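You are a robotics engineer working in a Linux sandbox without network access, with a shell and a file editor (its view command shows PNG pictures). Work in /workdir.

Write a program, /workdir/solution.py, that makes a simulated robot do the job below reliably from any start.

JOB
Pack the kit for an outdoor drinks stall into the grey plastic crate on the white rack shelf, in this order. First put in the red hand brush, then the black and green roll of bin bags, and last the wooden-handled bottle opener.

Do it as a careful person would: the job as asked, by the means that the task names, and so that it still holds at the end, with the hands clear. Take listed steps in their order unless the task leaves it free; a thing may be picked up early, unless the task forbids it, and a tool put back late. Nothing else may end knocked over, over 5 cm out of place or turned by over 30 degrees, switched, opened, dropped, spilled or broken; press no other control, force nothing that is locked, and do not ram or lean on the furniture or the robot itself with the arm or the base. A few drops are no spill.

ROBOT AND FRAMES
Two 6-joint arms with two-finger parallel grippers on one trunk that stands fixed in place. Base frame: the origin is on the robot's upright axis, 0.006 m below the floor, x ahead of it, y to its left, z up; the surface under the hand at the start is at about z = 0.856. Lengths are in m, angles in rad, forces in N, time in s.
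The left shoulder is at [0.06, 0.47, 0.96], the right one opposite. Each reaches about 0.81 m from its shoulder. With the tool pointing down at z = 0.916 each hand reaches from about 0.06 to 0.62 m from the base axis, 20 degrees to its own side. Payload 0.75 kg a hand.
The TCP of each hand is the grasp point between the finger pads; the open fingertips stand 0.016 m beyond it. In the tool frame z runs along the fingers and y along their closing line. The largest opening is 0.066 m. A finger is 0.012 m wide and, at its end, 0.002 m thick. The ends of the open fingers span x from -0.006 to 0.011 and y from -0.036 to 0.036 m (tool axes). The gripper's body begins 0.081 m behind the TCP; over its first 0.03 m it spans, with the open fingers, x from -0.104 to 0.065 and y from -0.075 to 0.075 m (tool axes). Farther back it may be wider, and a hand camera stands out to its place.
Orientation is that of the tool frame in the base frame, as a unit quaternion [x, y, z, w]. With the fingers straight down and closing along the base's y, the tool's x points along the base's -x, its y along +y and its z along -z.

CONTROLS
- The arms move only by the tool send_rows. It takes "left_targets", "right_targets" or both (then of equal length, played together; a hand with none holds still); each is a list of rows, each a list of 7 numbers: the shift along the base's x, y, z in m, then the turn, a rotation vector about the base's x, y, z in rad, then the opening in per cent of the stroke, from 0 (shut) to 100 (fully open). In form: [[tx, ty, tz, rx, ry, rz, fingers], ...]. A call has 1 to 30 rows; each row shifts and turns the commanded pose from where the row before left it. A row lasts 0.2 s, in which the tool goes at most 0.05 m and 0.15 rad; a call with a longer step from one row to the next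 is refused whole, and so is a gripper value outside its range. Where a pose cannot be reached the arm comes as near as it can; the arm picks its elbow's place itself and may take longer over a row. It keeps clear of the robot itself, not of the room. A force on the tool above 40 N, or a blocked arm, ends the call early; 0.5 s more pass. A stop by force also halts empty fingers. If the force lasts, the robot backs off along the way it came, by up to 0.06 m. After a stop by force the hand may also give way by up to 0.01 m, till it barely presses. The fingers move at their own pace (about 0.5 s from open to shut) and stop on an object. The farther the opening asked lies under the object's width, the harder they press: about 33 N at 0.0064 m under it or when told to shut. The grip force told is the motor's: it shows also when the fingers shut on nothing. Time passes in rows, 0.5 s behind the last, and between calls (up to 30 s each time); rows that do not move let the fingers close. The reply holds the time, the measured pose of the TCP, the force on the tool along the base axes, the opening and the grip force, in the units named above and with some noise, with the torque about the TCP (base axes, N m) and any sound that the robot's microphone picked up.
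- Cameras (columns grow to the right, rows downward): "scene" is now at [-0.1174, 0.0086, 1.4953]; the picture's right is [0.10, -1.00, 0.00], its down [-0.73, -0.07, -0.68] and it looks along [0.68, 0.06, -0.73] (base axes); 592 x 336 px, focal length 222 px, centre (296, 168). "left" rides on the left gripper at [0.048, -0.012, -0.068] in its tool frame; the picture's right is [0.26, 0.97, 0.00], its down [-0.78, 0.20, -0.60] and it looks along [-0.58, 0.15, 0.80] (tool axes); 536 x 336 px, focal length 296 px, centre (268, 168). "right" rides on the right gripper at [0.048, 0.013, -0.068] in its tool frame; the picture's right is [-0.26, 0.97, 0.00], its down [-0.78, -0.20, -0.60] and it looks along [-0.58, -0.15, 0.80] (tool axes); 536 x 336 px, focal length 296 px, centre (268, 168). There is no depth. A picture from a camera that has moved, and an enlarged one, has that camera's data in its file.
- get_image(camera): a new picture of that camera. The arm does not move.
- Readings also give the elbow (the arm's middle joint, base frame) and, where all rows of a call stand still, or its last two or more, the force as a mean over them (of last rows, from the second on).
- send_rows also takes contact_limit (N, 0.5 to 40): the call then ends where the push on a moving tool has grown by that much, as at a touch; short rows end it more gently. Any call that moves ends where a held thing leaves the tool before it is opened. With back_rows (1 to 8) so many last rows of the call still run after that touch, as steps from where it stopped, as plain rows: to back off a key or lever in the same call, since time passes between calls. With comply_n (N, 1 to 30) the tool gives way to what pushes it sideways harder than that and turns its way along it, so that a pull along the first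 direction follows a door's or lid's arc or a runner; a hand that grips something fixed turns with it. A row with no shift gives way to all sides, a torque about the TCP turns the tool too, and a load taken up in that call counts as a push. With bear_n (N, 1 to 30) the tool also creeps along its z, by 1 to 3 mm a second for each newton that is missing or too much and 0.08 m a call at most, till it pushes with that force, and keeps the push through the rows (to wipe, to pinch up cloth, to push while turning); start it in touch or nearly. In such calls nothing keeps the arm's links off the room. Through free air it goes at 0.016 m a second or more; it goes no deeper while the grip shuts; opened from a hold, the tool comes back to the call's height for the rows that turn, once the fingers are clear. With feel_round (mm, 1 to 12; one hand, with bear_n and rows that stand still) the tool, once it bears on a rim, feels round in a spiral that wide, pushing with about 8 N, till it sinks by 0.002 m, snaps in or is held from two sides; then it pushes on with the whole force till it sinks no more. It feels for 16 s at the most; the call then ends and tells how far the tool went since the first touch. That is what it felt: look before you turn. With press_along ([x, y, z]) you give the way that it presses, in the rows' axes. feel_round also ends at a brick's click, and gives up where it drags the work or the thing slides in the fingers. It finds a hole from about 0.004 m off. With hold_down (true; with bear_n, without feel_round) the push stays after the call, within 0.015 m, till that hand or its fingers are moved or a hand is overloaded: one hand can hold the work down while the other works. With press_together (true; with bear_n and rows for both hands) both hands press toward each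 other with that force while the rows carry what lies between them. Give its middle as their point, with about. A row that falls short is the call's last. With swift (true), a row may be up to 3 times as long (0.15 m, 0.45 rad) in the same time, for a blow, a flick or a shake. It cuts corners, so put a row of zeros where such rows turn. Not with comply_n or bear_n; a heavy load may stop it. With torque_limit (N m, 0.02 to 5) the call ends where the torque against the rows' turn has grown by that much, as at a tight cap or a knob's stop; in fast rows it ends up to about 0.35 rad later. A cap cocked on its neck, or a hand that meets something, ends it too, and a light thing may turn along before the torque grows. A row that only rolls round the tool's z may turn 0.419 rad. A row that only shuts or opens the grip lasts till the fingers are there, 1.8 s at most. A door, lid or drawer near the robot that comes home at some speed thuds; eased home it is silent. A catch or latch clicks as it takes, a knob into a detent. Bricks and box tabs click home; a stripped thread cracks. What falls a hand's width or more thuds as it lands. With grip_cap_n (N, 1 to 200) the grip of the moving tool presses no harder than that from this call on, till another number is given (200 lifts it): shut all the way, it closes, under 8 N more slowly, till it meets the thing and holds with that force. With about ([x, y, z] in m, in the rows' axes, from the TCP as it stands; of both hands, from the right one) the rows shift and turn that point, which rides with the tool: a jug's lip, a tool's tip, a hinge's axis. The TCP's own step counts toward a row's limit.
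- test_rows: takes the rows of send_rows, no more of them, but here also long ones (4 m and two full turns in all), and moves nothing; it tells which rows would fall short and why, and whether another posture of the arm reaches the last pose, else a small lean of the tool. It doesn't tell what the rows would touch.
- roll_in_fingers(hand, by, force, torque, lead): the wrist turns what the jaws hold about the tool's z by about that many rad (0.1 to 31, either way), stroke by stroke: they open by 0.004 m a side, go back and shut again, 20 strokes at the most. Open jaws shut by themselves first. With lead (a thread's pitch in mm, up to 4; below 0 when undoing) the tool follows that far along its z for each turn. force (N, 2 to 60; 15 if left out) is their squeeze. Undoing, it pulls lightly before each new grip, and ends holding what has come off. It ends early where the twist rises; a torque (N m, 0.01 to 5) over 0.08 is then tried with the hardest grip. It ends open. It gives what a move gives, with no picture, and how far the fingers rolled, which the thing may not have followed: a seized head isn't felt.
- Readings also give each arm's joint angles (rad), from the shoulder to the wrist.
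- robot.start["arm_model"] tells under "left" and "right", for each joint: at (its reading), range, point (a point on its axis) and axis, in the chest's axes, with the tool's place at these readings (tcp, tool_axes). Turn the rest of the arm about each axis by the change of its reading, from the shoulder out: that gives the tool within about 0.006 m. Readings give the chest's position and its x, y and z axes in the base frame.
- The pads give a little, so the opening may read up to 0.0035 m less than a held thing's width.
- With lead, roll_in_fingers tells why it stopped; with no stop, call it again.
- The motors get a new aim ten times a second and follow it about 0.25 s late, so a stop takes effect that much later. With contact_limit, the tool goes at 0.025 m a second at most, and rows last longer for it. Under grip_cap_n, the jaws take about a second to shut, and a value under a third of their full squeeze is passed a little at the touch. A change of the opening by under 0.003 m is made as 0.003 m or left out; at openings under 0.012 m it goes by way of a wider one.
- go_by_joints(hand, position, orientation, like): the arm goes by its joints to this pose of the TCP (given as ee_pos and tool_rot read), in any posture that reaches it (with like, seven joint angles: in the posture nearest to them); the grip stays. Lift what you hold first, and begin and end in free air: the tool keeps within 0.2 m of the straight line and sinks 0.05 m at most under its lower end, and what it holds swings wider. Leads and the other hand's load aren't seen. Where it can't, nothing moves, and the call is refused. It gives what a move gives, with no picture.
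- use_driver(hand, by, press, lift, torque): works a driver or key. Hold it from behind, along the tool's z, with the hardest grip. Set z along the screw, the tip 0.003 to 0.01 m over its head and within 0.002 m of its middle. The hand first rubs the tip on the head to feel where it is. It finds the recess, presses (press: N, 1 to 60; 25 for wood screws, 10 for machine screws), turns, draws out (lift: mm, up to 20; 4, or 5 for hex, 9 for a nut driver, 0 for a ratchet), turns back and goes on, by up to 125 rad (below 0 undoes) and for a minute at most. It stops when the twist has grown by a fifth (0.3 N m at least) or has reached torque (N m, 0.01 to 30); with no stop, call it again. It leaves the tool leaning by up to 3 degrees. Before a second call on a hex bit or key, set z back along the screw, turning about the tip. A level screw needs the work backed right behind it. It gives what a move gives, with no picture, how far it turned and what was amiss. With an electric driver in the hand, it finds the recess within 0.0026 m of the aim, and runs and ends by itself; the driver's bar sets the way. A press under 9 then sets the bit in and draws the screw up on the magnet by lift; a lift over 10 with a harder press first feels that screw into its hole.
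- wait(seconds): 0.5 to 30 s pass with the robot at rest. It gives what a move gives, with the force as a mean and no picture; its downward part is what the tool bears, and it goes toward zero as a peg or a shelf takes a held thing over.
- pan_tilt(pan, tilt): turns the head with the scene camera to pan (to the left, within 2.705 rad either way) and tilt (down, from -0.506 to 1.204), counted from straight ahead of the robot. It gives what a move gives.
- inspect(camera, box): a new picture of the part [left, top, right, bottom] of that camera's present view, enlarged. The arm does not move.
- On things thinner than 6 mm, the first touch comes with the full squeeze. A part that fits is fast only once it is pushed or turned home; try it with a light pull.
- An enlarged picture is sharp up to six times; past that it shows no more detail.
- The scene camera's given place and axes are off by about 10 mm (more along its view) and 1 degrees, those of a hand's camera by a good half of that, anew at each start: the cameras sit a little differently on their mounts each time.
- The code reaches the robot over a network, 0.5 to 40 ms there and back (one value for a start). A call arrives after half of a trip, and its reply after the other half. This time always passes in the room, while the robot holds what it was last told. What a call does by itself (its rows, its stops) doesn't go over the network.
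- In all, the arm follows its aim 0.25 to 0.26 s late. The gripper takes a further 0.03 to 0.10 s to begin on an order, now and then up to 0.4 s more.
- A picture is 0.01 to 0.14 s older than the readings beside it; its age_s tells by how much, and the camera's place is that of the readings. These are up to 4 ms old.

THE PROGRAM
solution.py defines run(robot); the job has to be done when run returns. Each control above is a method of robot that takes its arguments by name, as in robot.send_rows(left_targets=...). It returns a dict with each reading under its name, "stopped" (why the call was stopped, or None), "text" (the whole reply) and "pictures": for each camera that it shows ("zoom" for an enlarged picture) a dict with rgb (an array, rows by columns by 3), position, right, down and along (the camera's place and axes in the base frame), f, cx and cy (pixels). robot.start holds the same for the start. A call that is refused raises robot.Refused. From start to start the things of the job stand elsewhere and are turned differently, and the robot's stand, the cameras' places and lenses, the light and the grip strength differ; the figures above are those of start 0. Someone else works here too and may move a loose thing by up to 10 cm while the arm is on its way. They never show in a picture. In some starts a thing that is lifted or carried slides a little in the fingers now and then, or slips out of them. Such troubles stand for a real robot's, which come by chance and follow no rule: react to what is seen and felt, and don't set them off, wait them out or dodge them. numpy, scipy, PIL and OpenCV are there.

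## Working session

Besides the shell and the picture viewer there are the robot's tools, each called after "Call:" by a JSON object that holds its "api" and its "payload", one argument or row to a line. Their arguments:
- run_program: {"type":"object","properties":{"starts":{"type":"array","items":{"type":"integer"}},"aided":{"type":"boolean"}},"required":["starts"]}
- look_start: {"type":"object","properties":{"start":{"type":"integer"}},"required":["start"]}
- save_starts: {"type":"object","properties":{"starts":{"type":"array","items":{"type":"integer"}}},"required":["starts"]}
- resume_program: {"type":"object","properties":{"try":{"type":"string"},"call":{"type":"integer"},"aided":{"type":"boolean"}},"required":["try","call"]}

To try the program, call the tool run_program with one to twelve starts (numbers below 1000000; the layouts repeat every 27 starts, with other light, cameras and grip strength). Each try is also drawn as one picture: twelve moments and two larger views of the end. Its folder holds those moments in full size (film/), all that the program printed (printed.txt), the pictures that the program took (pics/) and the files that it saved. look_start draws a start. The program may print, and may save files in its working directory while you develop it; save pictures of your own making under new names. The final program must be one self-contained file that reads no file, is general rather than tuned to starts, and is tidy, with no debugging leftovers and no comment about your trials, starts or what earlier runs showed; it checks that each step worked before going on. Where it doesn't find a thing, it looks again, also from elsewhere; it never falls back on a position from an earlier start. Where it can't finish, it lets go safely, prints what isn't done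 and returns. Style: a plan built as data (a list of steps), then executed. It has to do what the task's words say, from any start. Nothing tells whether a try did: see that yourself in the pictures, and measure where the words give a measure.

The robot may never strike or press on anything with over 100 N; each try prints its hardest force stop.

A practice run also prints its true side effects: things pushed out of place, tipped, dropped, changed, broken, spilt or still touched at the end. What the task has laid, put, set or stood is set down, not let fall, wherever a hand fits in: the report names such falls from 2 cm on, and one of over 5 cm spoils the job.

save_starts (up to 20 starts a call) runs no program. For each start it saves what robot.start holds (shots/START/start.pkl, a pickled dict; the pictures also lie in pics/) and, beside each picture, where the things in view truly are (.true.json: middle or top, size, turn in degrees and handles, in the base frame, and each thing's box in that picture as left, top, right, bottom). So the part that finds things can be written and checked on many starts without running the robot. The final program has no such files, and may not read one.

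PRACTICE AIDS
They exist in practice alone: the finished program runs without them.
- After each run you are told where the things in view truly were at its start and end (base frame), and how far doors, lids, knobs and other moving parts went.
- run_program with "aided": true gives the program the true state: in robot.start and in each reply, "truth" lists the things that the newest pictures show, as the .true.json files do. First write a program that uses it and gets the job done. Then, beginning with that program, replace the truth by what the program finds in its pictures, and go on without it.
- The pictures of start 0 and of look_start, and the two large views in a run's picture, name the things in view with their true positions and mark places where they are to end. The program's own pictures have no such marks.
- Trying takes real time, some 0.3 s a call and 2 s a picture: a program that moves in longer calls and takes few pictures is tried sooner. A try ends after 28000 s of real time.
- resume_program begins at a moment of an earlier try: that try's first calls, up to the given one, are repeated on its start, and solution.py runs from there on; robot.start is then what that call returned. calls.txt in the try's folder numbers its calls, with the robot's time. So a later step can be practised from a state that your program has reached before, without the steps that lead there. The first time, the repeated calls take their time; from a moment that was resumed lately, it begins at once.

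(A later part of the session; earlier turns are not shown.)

```bash
cd /workdir; ls; ls runs runs/007_start0; cat runs/007_start0/out.txt; echo ------; cat runs/007_start12/out.txt
```

```text
dev
parts
pics
runs
shots
solution.py
start0
runs:
002_start1
004_start0
005_start0
006_start0
006_start1
006_start2
006_start3
007_start0
007_start12

runs/007_start0:
calls.txt
film
film.png
log.pkl
out.txt
pics
printed.txt
solution.py
crate err [ 1.18   2.051 -0.749] -0.46891965040601225 [0.642 0.589 0.643 0.632 0.627]
hand brush left crate cost 31.9 pitch 0 lean 0.0 -0.55 expect rel [50.  0. 16.]
  route 0.4 err [-3.368 -1.9    1.9  ] [-0.404 -0.087  0.078] F [ 1.29 -2.74  6.52]
   open rel [52. -0. 16.] dyaw 0 tilt 0 [0.    0.078] w 0.0659 0.0
   shut rel [52. -4. 16.] dyaw -1 tilt 1 [-0.001  0.079] w 0.0352 33.0
   lifted rel [51. -3. 16.] dyaw -1 tilt 2 [0.023 0.11 ] w 0.0352 32.7
  route 1.3 err [  1.131  -2.354 -13.744] [4.077 1.136 1.586] F [ 24.33 -17.29  -0.39]
   over rel [66. -1. 13.] dyaw 1 tilt 35 [0.003 0.115] w 0.0352 32.7
  touch 25.9/-14 22.0/-14 24.5/4 F [-16.24   9.94  -7.2 ] str 0.565
   down rel [66.  1. 14.] dyaw -2 tilt 41 [0.009 0.11 ] w 0.0344 30.6
  rest [-17.579  13.754  18.   ] -13.000000000000005 90 crate [0. 0. 0. 0.]
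  route 1.0 err [ 1.1 -2.1 27.2] [-2.864  0.917  0.115] F [ 7.48 -4.63  8.46]
roll of bin bags right relay cost 18.7 pitch -20 lean 0.0 0.0 expect rel [ 1. -0.  2.]
  route 0.6 err [-3.9  0.  -0.8] [-0.173 -0.562 -0.052] F [2.23 2.19 6.45]
  MOVED [-0.078  0.028  0.     0.   ]
  route 0.6 err [ 3.7 -0.9 -0.2] [ 0.     0.344 -0.229] F [9.86 0.62 9.06]
roll of bin bags right relay cost 19.0 pitch -20 lean -0.15 0.0 expect rel [ 1. -0.  2.]
  route 0.5 err [-4.977 -0.996  2.539] [ 0.008 -0.381 -0.287] F [1.58 1.67 7.3 ]
   open rel [ 1. -1.  2.] dyaw 0 tilt 2 [-0.001  0.054] w 0.0659 0.1
   shut rel [1. 1. 2.] dyaw 0 tilt 4 [-0.001  0.055] w 0.0488 32.7
   lifted rel [-0.  1.  1.] dyaw -1 tilt 6 [0.015 0.074] w 0.0481 30.8
  SLIP stopped in row 6 (right hand): the held thing left the tool; the commanded pose is now the measured one
  route 0.4 err [6.7 1.7 5.7] [ 1.031 -0.573 -0.229] F [10.06  0.65  9.41]
roll of bin bags right relay cost 19.1 pitch -20 lean -0.15 0.0 expect rel [ 1. -0.  2.]
  route 0.5 err [-7.538  0.553  1.239] [-0.333 -0.139  0.519] F [1.86 2.19 7.29]
   open rel [3. 2. 4.] dyaw -0 tilt 85 [-0.003  0.053] w 0.0659 0.0
   shut rel [3. 2. 4.] dyaw -0 tilt 85 [-0.003  0.053] w 0.0529 33.2
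   lifted rel [2. 3. 3.] dyaw -3 tilt 83 [0.014 0.073] w 0.0511 27.9
  route 0.8 err [ 6.2  2.5 18.3] [1.967 2.181 0.243] F [1.14 3.4  3.53]
   over rel [-0.  1.  5.] dyaw -5 tilt 82 [0.053 0.124] w 0.05 29.6
  touch 14.4/2 15.6/-6 F [-14.47 -34.26  -6.46] str 0.588
   down rel [-1.  1.  4.] dyaw -5 tilt 85 [0.011 0.071] w 0.05 30.3
  rest [-1.465 -1.689 25.   ] -4.500000000000026 85 crate [0. 0. 0. 0.]
between(path[1][-1],B.pose(h)[1])),'F',B.force(h))
                                               ~~~~~~~~^^^^^^^^^^^^^^
  File "solution.py", line 797, in follow
    self.send(hand, np.concatenate([steps, np.zeros((2, 6))]))
    ~~~~~~~~~^^^^^^^^^^^^^^^^^^^^^^^^^^^^^^^^^^^^^^^^^^^^^^^^^
  File "solution.py", line 781, in send
    raise (Slipped if "left the tool" in reply["stopped"] else Trouble)(reply["stopped"])
<run_path>.Trouble: stopped in row 3 (right hand): the force on the tool passed its limit at 40 N (the readings are from after the stop); the commanded pose is now the measured one

------
crate err [3.195 6.885 9.038] -0.75206947410734 [0.406 0.422 0.581 0.6   0.616]
hand brush left crate cost 55.6 pitch -20 lean -0.15 -0.55 expect rel [-41.   0.  32.]
  route 0.3 err [-2.898  3.039  3.89 ] [-0.541  0.59   0.004] F [1.65 0.64 6.78]
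   open rel [-40.   1.  31.] dyaw 0 tilt 0 [0.    0.078] w 0.0659 0.0
   shut rel [-41.  -2.  30.] dyaw 0 tilt 8 [-0.002  0.081] w 0.0339 30.8
   lifted rel [-40.  -2.  29.] dyaw 0 tilt 6 [0.023 0.11 ] w 0.0339 29.7
  route 1.5 err [ 2.684 -1.912  5.856] [ 2.962 -0.422 -0.179] F [-23.92  15.15  -4.7 ]
   over rel [-45.   3.  23.] dyaw -0 tilt 37 [0.039 0.145] w 0.0339 30.4
  touch 11.8/6 5.1/-4 7.6/-4 F [-4.99  2.39 -4.7 ] str 0.590
   down rel [-45.   3.  25.] dyaw 1 tilt 34 [0.008 0.1  ] w 0.0339 30.1
  rest [-1.423  1.824 18.   ] -2.9999999999999916 90 crate [0. 0. 0. 0.]
  route 1.1 err [ 4.2 -6.2 34.2] [ 0.687 -2.406  1.604] F [ 7.76 -5.85  9.11]
roll of bin bags right relay cost 26.3 pitch -10 lean 0.0 0.0 expect rel [-0.  0.  2.]
  route 0.4 err [-3.1 -1.9  1.2] [-0.811  0.723 -0.306] F [3.23 1.03 6.92]
   open rel [1. 1. 1.] dyaw 0 tilt 2 [-0.001  0.054] w 0.0659 0.0
   shut rel [ 1. -1.  0.] dyaw 1 tilt 2 [-0.001  0.054] w 0.0491 30.1
   lifted rel [ 1. -1.  1.] dyaw 1 tilt 1 [0.023 0.08 ] w 0.0491 30.0
  route 0.5 err [8.5 0.5 4.7] [-3.935 -1.473  0.229] F [10.07 15.42  2.87]
   over rel [-2. -3. -4.] dyaw 1 tilt 11 [0.038 0.126] w 0.0476 29.8
  touch  F [-21.8 -31.2  -8. ] str 0.596
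ions, eased(hand, positions, rotations), pace)
    ~~~~~~~~~~~^^^^^^^^^^^^^^^^^^^^^^^^^^^^^^^^^^^^^^^^^^^^^^^^^^^^^^^^^^
  File "solution.py", line 797, in follow
    self.send(hand, np.concatenate([steps, np.zeros((2, 6))]))
    ~~~~~~~~~^^^^^^^^^^^^^^^^^^^^^^^^^^^^^^^^^^^^^^^^^^^^^^^^^
  File "solution.py", line 781, in send
    raise (Slipped if "left the tool" in reply["stopped"] else Trouble)(reply["stopped"])
<run_path>.Trouble: stopped in row 4 (right hand): the force on the tool passed its limit at 40 N (the readings are from after the stop); the commanded pose is now the measured one
```

```bash
cd /workdir; wc -l parts/*; cat parts/00_head.py parts/10_crate.py parts/20_things.py
```

```text
  171 parts/00_head.py
  120 parts/10_crate.py
   32 parts/20_things.py
  133 parts/40_arm.py
  281 parts/50_plan.py
  106 parts/60_body.py
  843 total
"""Pack the hand brush, the roll of bin bags and the bottle opener into the crate.

The head camera finds the crate and the things; the hand cameras centre each grip.
A thing that the picking arm cannot bring into the crate is first set down on the
shelf where the other arm can take it.  Lengths are in m, angles in rad.
"""
import itertools
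from dataclasses import dataclass, replace

import cv2
import numpy as np
from scipy.ndimage import map_coordinates
from scipy.optimize import least_squares, minimize
from scipy.spatial.transform import Rotation


class Trouble(Exception):
    """A step did not work."""


# ---------------------------------------------------------------- geometry

X, Y, Z = np.eye(3)


def turn(rotvec):
    """Rotation matrices for rotation vectors of any leading shape."""
    rotvec = np.asarray(rotvec, float)
    flat = Rotation.from_rotvec(rotvec.reshape(-1, 3)).as_matrix()
    return flat.reshape(rotvec.shape + (3,))


def about(axis, angle):
    return turn(np.asarray(angle, float)[..., None] * axis)


def turn_between(start, end):
    return Rotation.from_matrix(end @ np.swapaxes(start, -1, -2)).as_rotvec()


def norm(vectors):
    return np.linalg.norm(vectors, axis=-1)


def unit(vectors):
    return vectors / np.maximum(norm(vectors), 1e-9)[..., None]


def wrap(angle, period=2 * np.pi):
    return (angle + period / 2) % period - period / 2


def grid(*axes):
    """All combinations of the given values, one per row."""
    return np.stack(np.meshgrid(*axes, indexing="ij"), -1).reshape(-1, len(axes)).astype(float)


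def span(half, step):
    """Values from -half to half that include zero."""
    count = int(round(half / step))
    return np.arange(-count, count + 1) * step


def placed(points, pose):
    """Points of an upright thing in the base frame; a pose is [x, y, z, yaw]."""
    pose = np.asarray(pose, float)
    return points @ np.swapaxes(about(Z, pose[..., 3]), -1, -2) + pose[..., None, :3]


def local(points, pose):
    return (points - pose[:3]) @ about(Z, pose[3])


def along_lines(lines, step):
    """Evenly spaced points on line segments, and the direction at each."""
    points, directions = [], []
    for a, b in np.asarray(lines, float):
        count = max(1, int(round(norm(b - a) / step)))
        points += [a + (b - a) * (i + 0.5) / count for i in range(count)]
        directions += [unit(b - a)] * count
    return np.array(points), np.array(directions)


# ---------------------------------------------------------------- pictures

@dataclass
class View:
    """A picture with its camera; the columns of axes are right, down and along."""
    rgb: np.ndarray
    position: np.ndarray
    axes: np.ndarray
    f: float
    centre: np.ndarray

    @classmethod
    def of(cls, picture):
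        axes = np.stack([picture["right"], picture["down"], picture["along"]], 1)
        return cls(np.asarray(picture["rgb"], np.uint8), np.array(picture["position"], float),
                   Rotation.from_matrix(axes).as_matrix(), picture["f"],
                   np.array([picture["cx"], picture["cy"]]) - 0.5)

    @property
    def size(self):
        return np.array(self.rgb.shape[1::-1])

    def mounted(self, offset):
        """The view with the camera shifted and turned in its own axes."""
        return replace(self, position=self.position + self.axes @ offset[:3],
                       axes=self.axes @ turn(offset[3:]))

    def project(self, points):
        seen = (points - self.position) @ self.axes
        return self.centre + self.f * seen[..., :2] / np.maximum(seen[..., 2:], 0.005)

    def on_plane(self, pixels, height):
        flat = (np.asarray(pixels, float) - self.centre) / self.f
        rays = flat @ self.axes[:, :2].T + self.axes[:, 2]
        return self.position + rays * (height - self.position[2]) / np.minimum(rays[..., 2:], -0.05)

    def shows(self, pixels, border=0):
        return ((pixels >= border) & (pixels <= self.size - 1 - border)).all(-1)

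    def edges(self, points, directions):
        """Pixels of edge points, and the normal of the edge at each."""
        pixels = self.project(points)
        tangent = unit(self.project(points + 0.001 * directions) - pixels)
        return pixels, tangent[..., ::-1] * [1, -1]


def sample(image, pixels):
    """Nearest values of an image; zero outside it."""
    padded = np.pad(image, [(1, 1), (1, 1)] + [(0, 0)] * (image.ndim - 2))
    column = np.clip(pixels[..., 0] + 1.5, 0, image.shape[1] + 1).astype(np.int32)
    row = np.clip(pixels[..., 1] + 1.5, 0, image.shape[0] + 1).astype(np.int32)
    return padded[row, column]


def blur(image, sigma):
    return cv2.GaussianBlur(image.astype(np.float32), (0, 0), sigma)


def edge_field(rgb, sigma=0.9):
    """Edge strength (0 to 1) times cosine and sine of twice the gradient's angle."""
    level = blur(np.log(rgb.mean(2) + 10), sigma)
    gy, gx = np.gradient(level)
    power = gx * gx + gy * gy
    floor = max(0.012 ** 2, 8 * np.percentile(power, 30))
    return np.dstack([gx * gx - gy * gy, 2 * gx * gy]) / (power + floor)[..., None]


def doubled(normals):
    nx, ny = normals[..., 0], normals[..., 1]
    return np.stack([nx * nx - ny * ny, 2 * nx * ny], -1)


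def edge_support(field, pixels, normals):
    return (sample(field, pixels) * doubled(normals)).sum(-1)


def nearest_edges(level, pixels, normals, reach):
    """The strongest step of an image near each pixel along its normal, and its size."""
    offsets = span(reach, 0.25)

    def values(shift):
        at = pixels[:, None] + (offsets + shift)[None, :, None] * normals[:, None]
        return map_coordinates(level, [at[..., 1], at[..., 0]], order=1, mode="nearest")

    step = np.abs(values(0.75) - values(-0.75))
    best = step.argmax(1)
    strength = step.max(1) * (best > 0) * (best < len(offsets) - 1)
    return pixels + offsets[best, None] * normals, strength


# ---------------------------------------------------------------- finding the crate

CRATE_OUTER = np.array([0.2, 0.15])
CRATE_INNER = np.array([0.188, 0.138])
CRATE_HEIGHT = 0.17
CRATE_FLOOR = 0.012


def crate_lines():
    """The crate's edges: those of its frame, and those of its slots and holes."""
    frame, holes = [], []

    def rectangle(middle, u, v, ends=True):
        holes.extend((middle + s * u - v, middle + s * u + v) for s in (-1, 1))
        if ends:
            holes.extend((middle + s * v - u, middle + s * v + u) for s in (-1, 1))

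    columns = (np.arange(8) - 3.5) * 0.0427, (np.arange(5) - 2) * 0.048
    for (i, j), side in itertools.product(((0, 1), (1, 0)), (-1, 1)):
        run, out = np.eye(3)[i], side * np.eye(3)[j]
        half, outer, inner = (CRATE_OUTER[i] - 0.02) * run, CRATE_OUTER[j], CRATE_INNER[j]
        for offset, z in ((outer - 0.001, CRATE_HEIGHT - 0.001), (inner, CRATE_HEIGHT - 0.001),
                          (outer, 0.146), (outer, 0.014)):
            frame.append((offset * out + z * Z - half, offset * out + z * Z + half))
        wall = (inner + 0.002) * out
        rows = (0.056, 0.108) if i == 0 else (0.056,)
        for column, slot, z in itertools.product(columns[i], (-0.011, 0, 0.011), rows):
            rectangle(wall + (column + slot) * run + z * Z, 0.0033 * run, 0.0205 * Z, slot == 0)
        if i == 1:
            rectangle(wall + 0.124 * Z, 0.045 * run, 0.015 * Z)
    for x, y in grid(*columns):
        rectangle(np.array([x, y, CRATE_FLOOR]), 0.0125 * X, 0.0125 * Y)
    return frame, holes


def crate_model(frame_step, hole_step):
    parts = [along_lines(lines, step) for lines, step in zip(crate_lines(), (frame_step, hole_step))]
    return [np.concatenate(both) for both in zip(*parts)]


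CRATE_POINTS, CRATE_DIRECTIONS = crate_model(0.008, 0.02)


def crate_visible(view, pose):
    """Indices of the crate's edge points that its own walls do not hide."""
    eye, points = local(view.position, pose), CRATE_POINTS
    rise = (CRATE_HEIGHT - points[:, 2:]) / (eye[2] - points[:, 2:])
    through_top = (np.abs(points + (eye - points) * rise)[:, :2] < CRATE_INNER).all(1)
    inside = (np.abs(points[:, :2]) < CRATE_INNER + 0.003).all(1)
    facing = ((np.abs(points[:, :2]) >= CRATE_INNER)
              & (eye[:2] * np.sign(points[:, :2]) > CRATE_OUTER + 0.2)).any(1)
    return np.flatnonzero((through_top & inside) | facing | (points[:, 2] > CRATE_HEIGHT - 0.005))


def crate_edges(view, poses, chosen):
    poses = np.asarray(poses)
    return view.edges(placed(CRATE_POINTS[chosen], poses),
                      placed(CRATE_DIRECTIONS[chosen], poses * [0, 0, 0, 1]))


def best_crate_pose(view, field, poses, count):
    chosen = crate_visible(view, poses.mean(0))
    chosen = np.random.default_rng(0).permutation(chosen)[:count]
    support = edge_support(field, *crate_edges(view, poses, chosen)).mean(-1)
    return support.max(), poses[support.argmax()]


def search_crate(view, middle, reach, yaws):
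    """The crate's pose within reach of a point on the shelf, and its edge support."""
    field = edge_field(view.rgb)
    pixels_per_m = view.f / norm(middle - view.position)
    coarse, medium = blur(field, 0.006 * pixels_per_m), blur(field, 0.002 * pixels_per_m)
    places = grid(span(reach, 0.012), span(reach, 0.012), [0], [0])
    found = [best_crate_pose(view, coarse, places + [*middle, yaw], 250) for yaw in yaws]
    near = grid(span(0.016, 0.004), span(0.016, 0.004), span(0.012, 0.006), span(0.03, 0.015))
    fine = grid(span(0.004, 0.002), span(0.012, 0.002), span(0.004, 0.002), span(0.014, 0.007))
    refined = []
    for _, pose in sorted(found, key=lambda item: -item[0])[:4]:
        pose = best_crate_pose(view, medium, pose + near, 500)[1]
        refined.append(best_crate_pose(view, field, pose + fine, 800))
    return max(refined, key=lambda item: item[0])


def fit_crate(views, pose, spread):
    """Fit the crate's pose and the camera's mount to the edges in several views.

    spread tells how far each of the four pose and six mount values may be off.
    """
    chosen = [crate_visible(view, pose) for view in views]
    levels = [blur(np.log(view.rgb.mean(2) + 10), 0.8) for view in views]

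    def edges(x):
        return [crate_edges(view.mounted(x[4:]), pose + x[:4], some)
                for view, some in zip(views, chosen)]

    def shifted(view, pixels, normals):
        shifts = grid(*[span(0.025 * view.f, 1.0)] * 2)
        support = edge_support(edge_field(view.rgb), pixels + shifts[:, None], normals).mean(1)
        return pixels + shifts[support.argmax()], view.shows(pixels, 4) * 0.3

    def snapped(view, level, pixels, normals):
        goal, strength = nearest_edges(level, pixels, normals, max(1.5, 0.003 * view.f))
        return goal, view.shows(pixels, 4) * strength / (strength + 0.05)

    def misfit(x, goals):
        off = [((pixels - goal) * normals).sum(1) * weight
               for (pixels, normals), (goal, weight) in zip(edges(x), goals)]
        return np.concatenate(off + [x / spread])

    x = np.zeros(10)
    goals = [shifted(view, *seen) for view, seen in zip(views, edges(x))]
    for _ in range(7):
        x = least_squares(misfit, x, args=(goals,), x_scale=spread, loss="soft_l1",
                          f_scale=0.5, max_nfev=6).x
        goals = [snapped(view, level, *seen) for view, level, seen in zip(views, levels, edges(x))]
    support = [edge_support(edge_field(view.rgb), pixels, normals)[view.shows(pixels)].mean()
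               for view, (pixels, normals) in zip(views, edges(x))]
    return pose + x[:4], x[4:], np.array(support)


# ---------------------------------------------------------------- the things

@dataclass(frozen=True, eq=False)
class Kind:
    """A thing in one way of lying; x runs along it and z up from what it rests on."""
    name: str
    size: tuple
    grip_points: tuple
    grip_width: float
    max_pitch: float
    pick_lean: float
    drop_lean: float
    laid: tuple = ()


def brush_on_side(side):
    return Kind("hand brush", (0.284, 0.078, 0.036), ((-0.04, -0.025 * side, 0.02),), 0.022, 0.53, 0.0, 0.6)


BRUSH = Kind("hand brush", (0.284, 0.036, 0.078), tuple((x, 0, 0.055) for x in (0.03, 0.05)), 0.034, 0.7, 0.45, 0.0,
             (brush_on_side(1), brush_on_side(-1)))
ROLL = Kind("roll of bin bags", (0.19, 0.05, 0.053), tuple((x, 0, 0.029) for x in (0.0, -0.03, 0.03)), 0.05, 0.7, 0.45, 0.75)
OPENER = Kind("bottle opener", (0.14, 0.044, 0.014), tuple((x, 0, 0.017) for x in (-0.015, -0.04)), 0.021, 0.53, 0.15, 0.6)


@dataclass
class Thing:
    kind: Kind
    pose: np.ndarray
    scale: float = 1.0
```

```bash
cd /workdir; cat parts/40_arm.py parts/50_plan.py
```

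```text
# ---------------------------------------------------------------- the arms' reach and shape

SHOULDER = {"left": np.array([0.06, 0.47, 0.96]), "right": np.array([0.06, -0.47, 0.96])}
PARK = {"left": np.array([0.22, 0.39, 1.15]), "right": np.array([0.22, -0.48, 1.15])}
DOWN = np.diag([-1.0, 1.0, -1.0])
UPPER_ARM, FOREARM, WRIST_TO_TCP = 0.306, 0.3, 0.2
MAX_STRETCH, MAX_BEND, MAX_ROLL = 0.59, 2.13, 2.9
STROKE, TIP = 0.066, 0.016


def posture(hand, position, rotation):
    """Elbow and wrist, the arm's stretch, and the bend and roll of the wrist joints."""
    wrist = position - WRIST_TO_TCP * rotation[..., 2]
    line = wrist - SHOULDER[hand]
    stretch, hinge = norm(line), unit(np.cross(Z, line))
    cosine = np.clip((UPPER_ARM ** 2 + stretch ** 2 - FOREARM ** 2) / (2 * UPPER_ARM * stretch), -1, 1)
    elbow = SHOULDER[hand] + UPPER_ARM * (cosine[..., None] * unit(line) + np.sqrt(
        1 - cosine ** 2)[..., None] * np.cross(unit(line), hinge))
    forearm = unit(wrist - elbow)
    bend = np.arccos(np.clip((forearm * rotation[..., 2]).sum(-1), -1, 1))
    axis = np.cross(forearm, rotation[..., 2])
    roll = np.arctan2((axis * rotation[..., 0]).sum(-1), (axis * rotation[..., 1]).sum(-1))
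    return elbow, wrist, stretch, bend, roll


def within_reach(hand, position, rotation, max_roll=MAX_ROLL):
    _, _, stretch, bend, roll = posture(hand, position, rotation)
    return ((stretch <= MAX_STRETCH) & (stretch > 0.2) & (bend <= MAX_BEND) & (bend > 0.25)
            & (np.abs(roll) <= max_roll))


def eased(hand, positions, rotations):
    """The rotations, leaned away from the shoulder just as far as the arm needs."""
    axis = unit(np.cross(rotations[..., 2], positions - SHOULDER[hand]))
    low, high = np.zeros(positions.shape[:-1]), np.full(positions.shape[:-1], 1.28)
    for lean in range(8):
        middle = (low + high) / 2 if lean else low
        _, _, stretch, bend, _ = posture(hand, positions, turn(axis * middle[..., None]) @ rotations)
        fine = (stretch <= MAX_STRETCH) & (bend <= MAX_BEND)
        low, high = np.where(fine, low, middle), np.where(fine, middle, high)
    return turn(axis * high[..., None]) @ rotations


def chain(start, end, count):
    return np.linspace(start, end, count)


def hand_spheres(width):
    """The gripper at an opening, as rows of x, y, z and radius in the tool frame."""
    parts = [chain([0, 0, -0.11, 0.032], [0, 0, -0.21, 0.036], 5),
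             chain([-0.04, 0, -0.12, 0.02], [-0.085, 0, -0.108, 0.032], 3),
             [[0.05, 0, -0.073, 0.021]]]
    for side in (-1, 1):
        inner = side * width / 2
        parts.append(chain([side * 0.014, -0.064, -0.086, 0.016], [side * 0.014, 0.064, -0.086, 0.016], 7))
        for x in (-1, 1):
            parts.append(chain([x * 0.004, inner + side * 0.001, 0.013, 0.003],
                               [x * 0.018, inner + side * 0.014, -0.052, 0.014], 5))
    return np.concatenate(parts)


def thing_spheres(kind):
    length, width, height = kind.size
    radius = min(width, height) / 2
    ys = sorted({radius - width / 2, width / 2 - radius})
    zs = [radius] if height < 2.5 * radius else [radius, height - radius]
    points = grid(chain(radius * 0.8 - length / 2, length / 2 - radius * 0.8, int(length / 0.022)), ys, zs)
    return np.column_stack([points, np.full(len(points), radius)])


def moved(spheres, positions, rotations):
    """Centres of spheres that ride on frames at the given poses."""
    return positions[..., None, :] + spheres[..., :3] @ np.swapaxes(rotations, -1, -2)


def arm_spheres(hand, positions, rotations, spheres):
    """Centres and radii of the tool's spheres and of the forearm."""
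    elbow, wrist = posture(hand, positions, rotations)[:2]
    share = chain(0.1, 1.0, 5)[:, None]
    forearm = wrist[..., None, :] + share * (elbow - wrist)[..., None, :]
    return (np.concatenate([moved(spheres, positions, rotations), forearm], -2),
            np.concatenate([spheres[:, 3], np.full(len(share), 0.05)]))


def box_distance(x, y, half, rounding=0.0):
    dx, dy = np.abs(x) - half[0] + rounding, np.abs(y) - half[1] + rounding
    return joined(dx, dy) - rounding


def joined(a, b):
    """Signed distance to a solid from the distances along two square directions."""
    return np.hypot(np.maximum(a, 0), np.maximum(b, 0)) + np.minimum(np.maximum(a, b), 0)


def thing_distance(points, thing):
    x, y, z = np.moveaxis(local(points, thing.pose), -1, 0)
    length, width, height = thing.kind.size
    rounding = 0.3 * min(width, height)
    return joined(box_distance(x, y, (length / 2, width / 2)) + rounding, z - height + rounding) - rounding


class Room:
    """What is known of the shelf and of everything on it."""

    def __init__(self, crate):
        self.crate = crate
        self.things = {}
        self.pillars = []
        self.edge = None

    @property
    def shelf(self):
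        return self.crate[2]

    def in_crate(self, point):
        return bool((np.abs(local(point[:3], self.crate)[:2]) < CRATE_INNER).all())

    def behind_edge(self, points):
        return points[..., :2] @ self.edge[:2] - self.edge[2]

    def gap(self, centres, radii, ignore=None):
        """The least distance of each set of spheres from the crate and the things."""
        x, y, z = np.moveaxis(local(centres, self.crate), -1, 0)
        ring = np.maximum(box_distance(x, y, CRATE_OUTER, 0.015), -box_distance(x, y, CRATE_INNER, 0.05))
        distance = joined(ring, z - CRATE_HEIGHT)
        for name, thing in self.things.items():
            if name != ignore:
                distance = np.minimum(distance, thing_distance(centres, thing))
        for middle, radius, height in self.pillars:
            distance = np.minimum(distance, joined(norm(centres[..., :2] - middle) - radius, z - height))
        return (distance - radii).min(-1)


# ---------------------------------------------------------------- choosing grips, spots and ways

HOVER = 0.045
RELAY_COST = 2.5
SPOTS = 900
LAYING_LEANS = (-0.85, -0.75, -0.65, -0.55, 0.55, 0.65, 0.75, 0.85)


def tightness(gap):
    """The cost of passing something this closely."""
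    return np.exp(np.minimum((0.02 - gap) / 0.006, 12))


def grips_for(kind):
    """Each grip as the tool's position and rotation in the thing's frame, and its cost."""
    index, pitch, flip = grid(range(len(kind.grip_points)), span(kind.max_pitch, 0.175), (0, np.pi)).T
    points = np.array(kind.grip_points)[index.astype(int)]
    cost = 0.7 * (pitch / kind.max_pitch) ** 2 + 15 * norm(points - points[0])
    return points, about(Y, pitch) @ about(Z, flip) @ DOWN, cost


def lift_direction(rotation):
    """The most upward direction in the plane between the fingers."""
    return unit(Z - rotation[..., 2:, 1] * rotation[..., 1])


def opening(kind, picking):
    return min(STROKE, kind.grip_width + (0.03 if picking or kind.laid else 0.014))


def held_spheres(kind, grip):
    """A held thing's spheres in the tool frame."""
    points, rotations, _ = grips_for(kind)
    body = thing_spheres(kind)
    centres = (body[:, :3] - points[:, None]) @ rotations
    return np.dstack([centres, np.broadcast_to(body[:, 3], centres.shape[:2])])[grip]


@dataclass
class Options:
    """Ways for one hand to take or leave a thing that rests at pose, one per row."""
    pose: np.ndarray
    spot: np.ndarray
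    grip: np.ndarray
    lean: np.ndarray
    position: np.ndarray
    rotation: np.ndarray
    cost: np.ndarray

    def __getitem__(self, rows):
        return Options(*(column[rows] for column in vars(self).values()))

    def __len__(self):
        return len(self.cost)

    def plus(self, cost):
        return replace(self, cost=self.cost + cost)

    def best_per(self, key):
        order = np.argsort(self.cost)
        order = order[np.isfinite(self.cost[order])]
        return self[order[np.sort(np.unique(key[order], return_index=True)[1])]]

    def least(self, key, count):
        table = np.full(count, np.inf)
        np.minimum.at(table, key, self.cost)
        return table


def options_at(room, hand, kind, poses, picking, laying=False):
    """All reachable ways to pick a thing up from, or set it down at, the given poses.

    A thing is laid on its side by leaning it over on its foot's edge, past its balance.
    """
    points, rotations, grip_cost = grips_for(kind)
    leans = span(kind.pick_lean if picking else kind.drop_lean, 0.15)
    spot, grip, lean = grid(range(len(poses)), range(len(points)), LAYING_LEANS if laying else leans).T
    spot, grip = spot.astype(int), grip.astype(int)
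    frame = about(Z, poses[spot, 3])
    leaned = frame @ about(X, lean)
    _, width, height = kind.size
    if laying:
        pivot, rest = (np.sign(lean)[:, None] * Y * size / 2 for size in (width, height))
        cost = 5 * (LAYING_LEANS[-1] - np.abs(lean))
    else:
        pivot = rest = np.broadcast_to(Z * height / 2, (len(lean), 3))
        cost = (lean / (0.3 if picking else 0.5)) ** 2
    position = poses[spot, :3] + (frame @ rest[..., None] + leaned @ (points[grip] - pivot)[..., None])[..., 0]
    found = Options(poses[spot], spot, grip, lean, position, leaned @ rotations[grip], cost + grip_cost[grip])
    found = found[within_reach(hand, found.position, found.rotation, MAX_ROLL - 0.2)]
    centres, radii = arm_spheres(hand, found.position, found.rotation, hand_spheres(opening(kind, picking)))
    above = centres[..., 2] - radii - found.pose[:, 2:3]
    lift = np.maximum(0, -above.min(-1))[:, None]
    found.position += lift * Z
    found = found.plus(tightness(room.gap(centres + lift[:, None] * Z, radii, kind.name))
                       + tightness((above + lift)[:, radii > 0.015].min(-1) + 0.005) + 60 * lift[:, 0])
    return found[found.cost < 60]


def with_way_in(room, hand, kind, found):
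    """The options with the cost of lowering the thing past the crate's rim added."""
    spheres, held = hand_spheres(opening(kind, False)), held_spheres(kind, found.grip)
    gap = room.gap(moved(held, found.position, found.rotation), held[..., 3], kind.name)
    for rise in (0.0, 0.05, 0.1, 0.15):
        position = found.position + HOVER * lift_direction(found.rotation) + rise * Z
        rotation = eased(hand, position, found.rotation)
        gap = np.minimum(gap, room.gap(*arm_spheres(hand, position, rotation, spheres), kind.name))
        gap = np.minimum(gap, room.gap(moved(held, position, rotation), held[..., 3], kind.name))
    tilt = np.arccos(np.clip((rotation[..., 2] * found.rotation[..., 2]).sum(-1), -1, 1))
    return found.plus(tightness(gap) + (tilt / 0.7) ** 2)


def crate_spots(room, kind):
    """Poses on the crate's floor at which the thing fits between the walls."""
    spots = grid(span(0.16, 0.01), span(0.11, 0.01), [CRATE_FLOOR], np.radians(np.arange(0, 360, 15)))
    cosine, sine = np.abs(np.cos(spots[:, 3])), np.abs(np.sin(spots[:, 3]))
    length, width, _ = kind.size
    extent = np.column_stack([length * cosine + width * sine, length * sine + width * cosine]) / 2
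    spots = spots[(np.abs(spots[:, :2]) + extent < CRATE_INNER - 0.014).all(1)]
    return np.column_stack([placed(spots[:, :3], room.crate), spots[:, 3] + room.crate[3]])


def relay_spots(room, kind):
    """Free poses on the shelf between the two arms, and the cost of each."""
    spots = grid(np.arange(0.2, 0.52, 0.02), span(0.12, 0.03), [room.shelf], np.radians(np.arange(0, 360, 22.5)))
    body = thing_spheres(kind)
    centres = placed(body[:, :3], spots)
    gap = np.minimum(room.gap(centres, body[:, 3], kind.name) - 0.005, room.behind_edge(spots) / 2.5)
    gap = np.minimum(gap, room.behind_edge(centres).min(1))
    free = (np.abs(local(spots[:, :3], room.crate)[:, :2]) > CRATE_OUTER).any(1) & (gap > 0.008)
    return spots[free], tightness(gap[free])


def packed_kind(kind, lean=1.0):
    return kind.laid[int(lean < 0)] if kind.laid else kind


class Planner:
    """Chooses where each thing goes and which hand takes it there."""

    def __init__(self, room):
        self.room = room
        self.cache = {}

    def drops(self, hand, kind):
        """Ways to set a thing down in the crate, beside what lies there already."""
        room = self.room
        key = (hand, kind, tuple(room.crate))
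        if key not in self.cache:
            empty = Room(room.crate)
            empty.pillars = room.pillars
            spots = crate_spots(empty, packed_kind(kind))
            spots = spots[norm(spots[:, :2] - SHOULDER[hand][:2]) < (0.85 if kind.laid else 0.75)]
            spots = np.random.default_rng(0).permutation(spots)[:SPOTS]
            found = options_at(empty, hand, kind, spots, False, bool(kind.laid))
            found = found[found.cost < found.least(found.spot, len(spots))[found.spot] + 3]
            self.cache[key] = with_way_in(empty, hand, kind, found)
        found = self.cache[key]
        packed = [t for name, t in room.things.items() if name != kind.name and room.in_crate(t.pose)]
        return found.plus(self.crowding(self.swept(kind, found), packed)) if packed else found

    @staticmethod
    def swept(kind, found):
        """Spheres of the opened hand and of the thing set down; things may lie close."""
        spheres, body = hand_spheres(opening(kind, False)), thing_spheres(packed_kind(kind))
        centres = [moved(spheres, found.position, found.rotation), placed(body[:, :3], found.pose)]
        return np.concatenate(centres, 1), np.concatenate([spheres[:, 3] - 0.006, body[:, 3] - 0.008])

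    @staticmethod
    def crowding(swept, things):
        centres, radii = swept
        return sum(tightness((thing_distance(centres, thing) - radii).min(-1)) for thing in things)

    def picks(self, hand, thing):
        return options_at(self.room, hand, thing.kind, thing.pose[None], True)

    def pick_costs(self, hand, thing):
        """The cost of each grip for a hand; a relay makes any grip possible."""
        found = self.picks(hand, thing)
        return np.minimum(found.least(found.grip, len(grips_for(thing.kind)[0])), RELAY_COST + 1)

    def outlook(self, thing):
        """The best way to each spot in the crate, by either hand."""
        parts = []
        for hand in SHOULDER:
            found = self.drops(hand, thing.kind)
            found = found.plus(self.pick_costs(hand, thing)[found.grip]).best_per(found.spot)
            parts.append(found[found.cost < 25])
        found = Options(*(np.concatenate(pair) for pair in zip(*(vars(part).values() for part in parts))))
        return packed_kind(thing.kind), found, self.swept(thing.kind, found)

    def cost_of_rest(self, outlooks, newest):
        """The least cost of packing the remaining things once one more lies in the crate."""
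        narrowed = []
        for kind, found, (centres, radii) in outlooks:
            found = found.plus(self.crowding((centres, radii), [newest]))
            narrowed.append((kind, found[found.cost < 50], (centres[found.cost < 50], radii)))
        if not narrowed:
            return 0.0
        kind, found, _ = narrowed[0]
        least = 50.0 * len(narrowed)
        for row in np.argsort(found.cost)[:40]:
            if found.cost[row] < least:
                least = min(least, found.cost[row] + self.cost_of_rest(narrowed[1:], Thing(kind, found.pose[row])))
        return least

    def drops_with_rest(self, hand, thing, outlooks):
        found = self.drops(hand, thing.kind)
        rest = np.full(SPOTS, np.inf)
        likely = found.plus(self.pick_costs(hand, thing)[found.grip]).best_per(found.spot)
        for option in likely[:120 if outlooks[1:] else 400]:
            rest[option.spot] = self.cost_of_rest(outlooks, Thing(packed_kind(thing.kind), option.pose))
        return found.plus(rest[found.spot])

    def moves(self, thing, later, relay_cost):
        """The best moves (cost, hand, pick, drop) into the crate, or else to a relay spot."""
        kind, outlooks = thing.kind, [self.outlook(other) for other in later]
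        drops = {hand: self.drops_with_rest(hand, thing, outlooks) for hand in SHOULDER}
        spots, spot_cost = relay_spots(self.room, kind)
        choices = []
        for hand, other in itertools.permutations(SHOULDER):
            picks = self.picks(hand, thing)
            if not len(picks):
                continue
            onward = options_at(self.room, other, kind, spots, True)
            onward = onward.plus(drops[other].least(drops[other].grip, len(grips_for(kind)[0]))[onward.grip])
            relays = options_at(self.room, hand, kind, spots, False)
            relays = relays.plus((onward.least(onward.spot, len(spots)) + spot_cost)[relays.spot]
                                 + relay_cost + (relays.lean / 0.3) ** 2)
            for goal in (drops[hand], relays):
                pair = np.where(goal.grip[:, None] == picks.grip, goal.cost[:, None] + picks.cost, np.inf)
                choices.append([(pair[row].min(), hand, picks[pair[row].argmin()], goal[row])
                                for row in np.argsort(pair.min(1))[:6] if np.isfinite(pair[row].min())])
        return sorted(filter(None, choices), key=lambda moves: moves[0][0])


def leg(start, end, laps=0):
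    """Poses from one to the next; laps adds whole turns about the vertical."""
    (p0, r0), (p1, r1) = start, end
    change = r1 @ r0.T
    yaw = np.arctan2(change[1, 0] - change[0, 1], change[0, 0] + change[1, 1])
    yaw -= laps * np.copysign(2 * np.pi, yaw)
    tilt = turn_between(r0, about(Z, -yaw) @ r1)
    count = int(max(norm(p1 - p0) / 0.015, (abs(yaw) + norm(tilt)) / 0.08)) + 1
    share = np.arange(1, count + 1) / count
    return p0 + share[:, None] * (p1 - p0), about(Z, share * yaw) @ turn(share[:, None] * tilt) @ r0


def route(room, hand, start, end, spheres, ignore=None):
    """The cost and the poses of the best way up, across and down between two poses."""
    (p0, r0), (p1, r1) = start, end
    lowest = max(p0[2], p1[2])
    heights = [lowest] + [z for z in room.shelf + np.arange(0.12, 0.37, 0.03) if z > lowest + 0.01]
    corner = np.array([p0[0], p1[1], 0]) if p0[0] < p1[0] else np.array([p1[0], p0[1], 0])
    inward = [unit((SHOULDER[hand] - p) * [1, 1, 0]) for p in (p0, p1)]
    best = (np.inf, None)
    for height, laps, back, bulge in itertools.product(heights, (0, 1), (0.0, 0.3, -0.12), (0.0, 0.5)):
        tops = [p + (height - p[2]) * (Z + back * way) for p, way in zip((p0, p1), inward)]
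        across, turning = leg((tops[0], r0), (tops[1], r1), laps)
        share = np.arange(1, len(across) + 1)[:, None] / len(across)
        across = across + bulge * np.sin(np.pi * share) * (corner - (p0 + p1) / 2) * [1, 1, 0]
        legs = [leg(start, (tops[0], r0)), (across, turning), leg((tops[1], r1), end)]
        positions, wanted = (np.concatenate(part) for part in zip(*legs))
        rotations = eased(hand, positions, wanted)
        roll = posture(hand, positions, rotations)[4]
        if not within_reach(hand, positions, rotations, 3.02).all() or np.abs(np.diff(roll)).max() > 1:
            continue
        centres, radii = arm_spheres(hand, positions, rotations, spheres)
        gaps = np.minimum(room.gap(centres, radii, ignore), (centres[..., 2] - radii).min(-1) - room.shelf + 0.005)
        from_ends = np.minimum(norm(positions - p0), norm(positions - p1))
        cost = tightness(gaps).max() + tightness(gaps - 0.04 * np.minimum(from_ends, 0.25)).sum() / 8
        cost += norm(np.diff(positions, axis=0)).sum() + 0.3 * norm(turn_between(wanted, rotations)).max()
        if cost < best[0]:
            best = (cost, (positions, rotations))
    return best


def raised(option, height=HOVER):
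    return option.position + height * lift_direction(option.rotation), option.rotation
```

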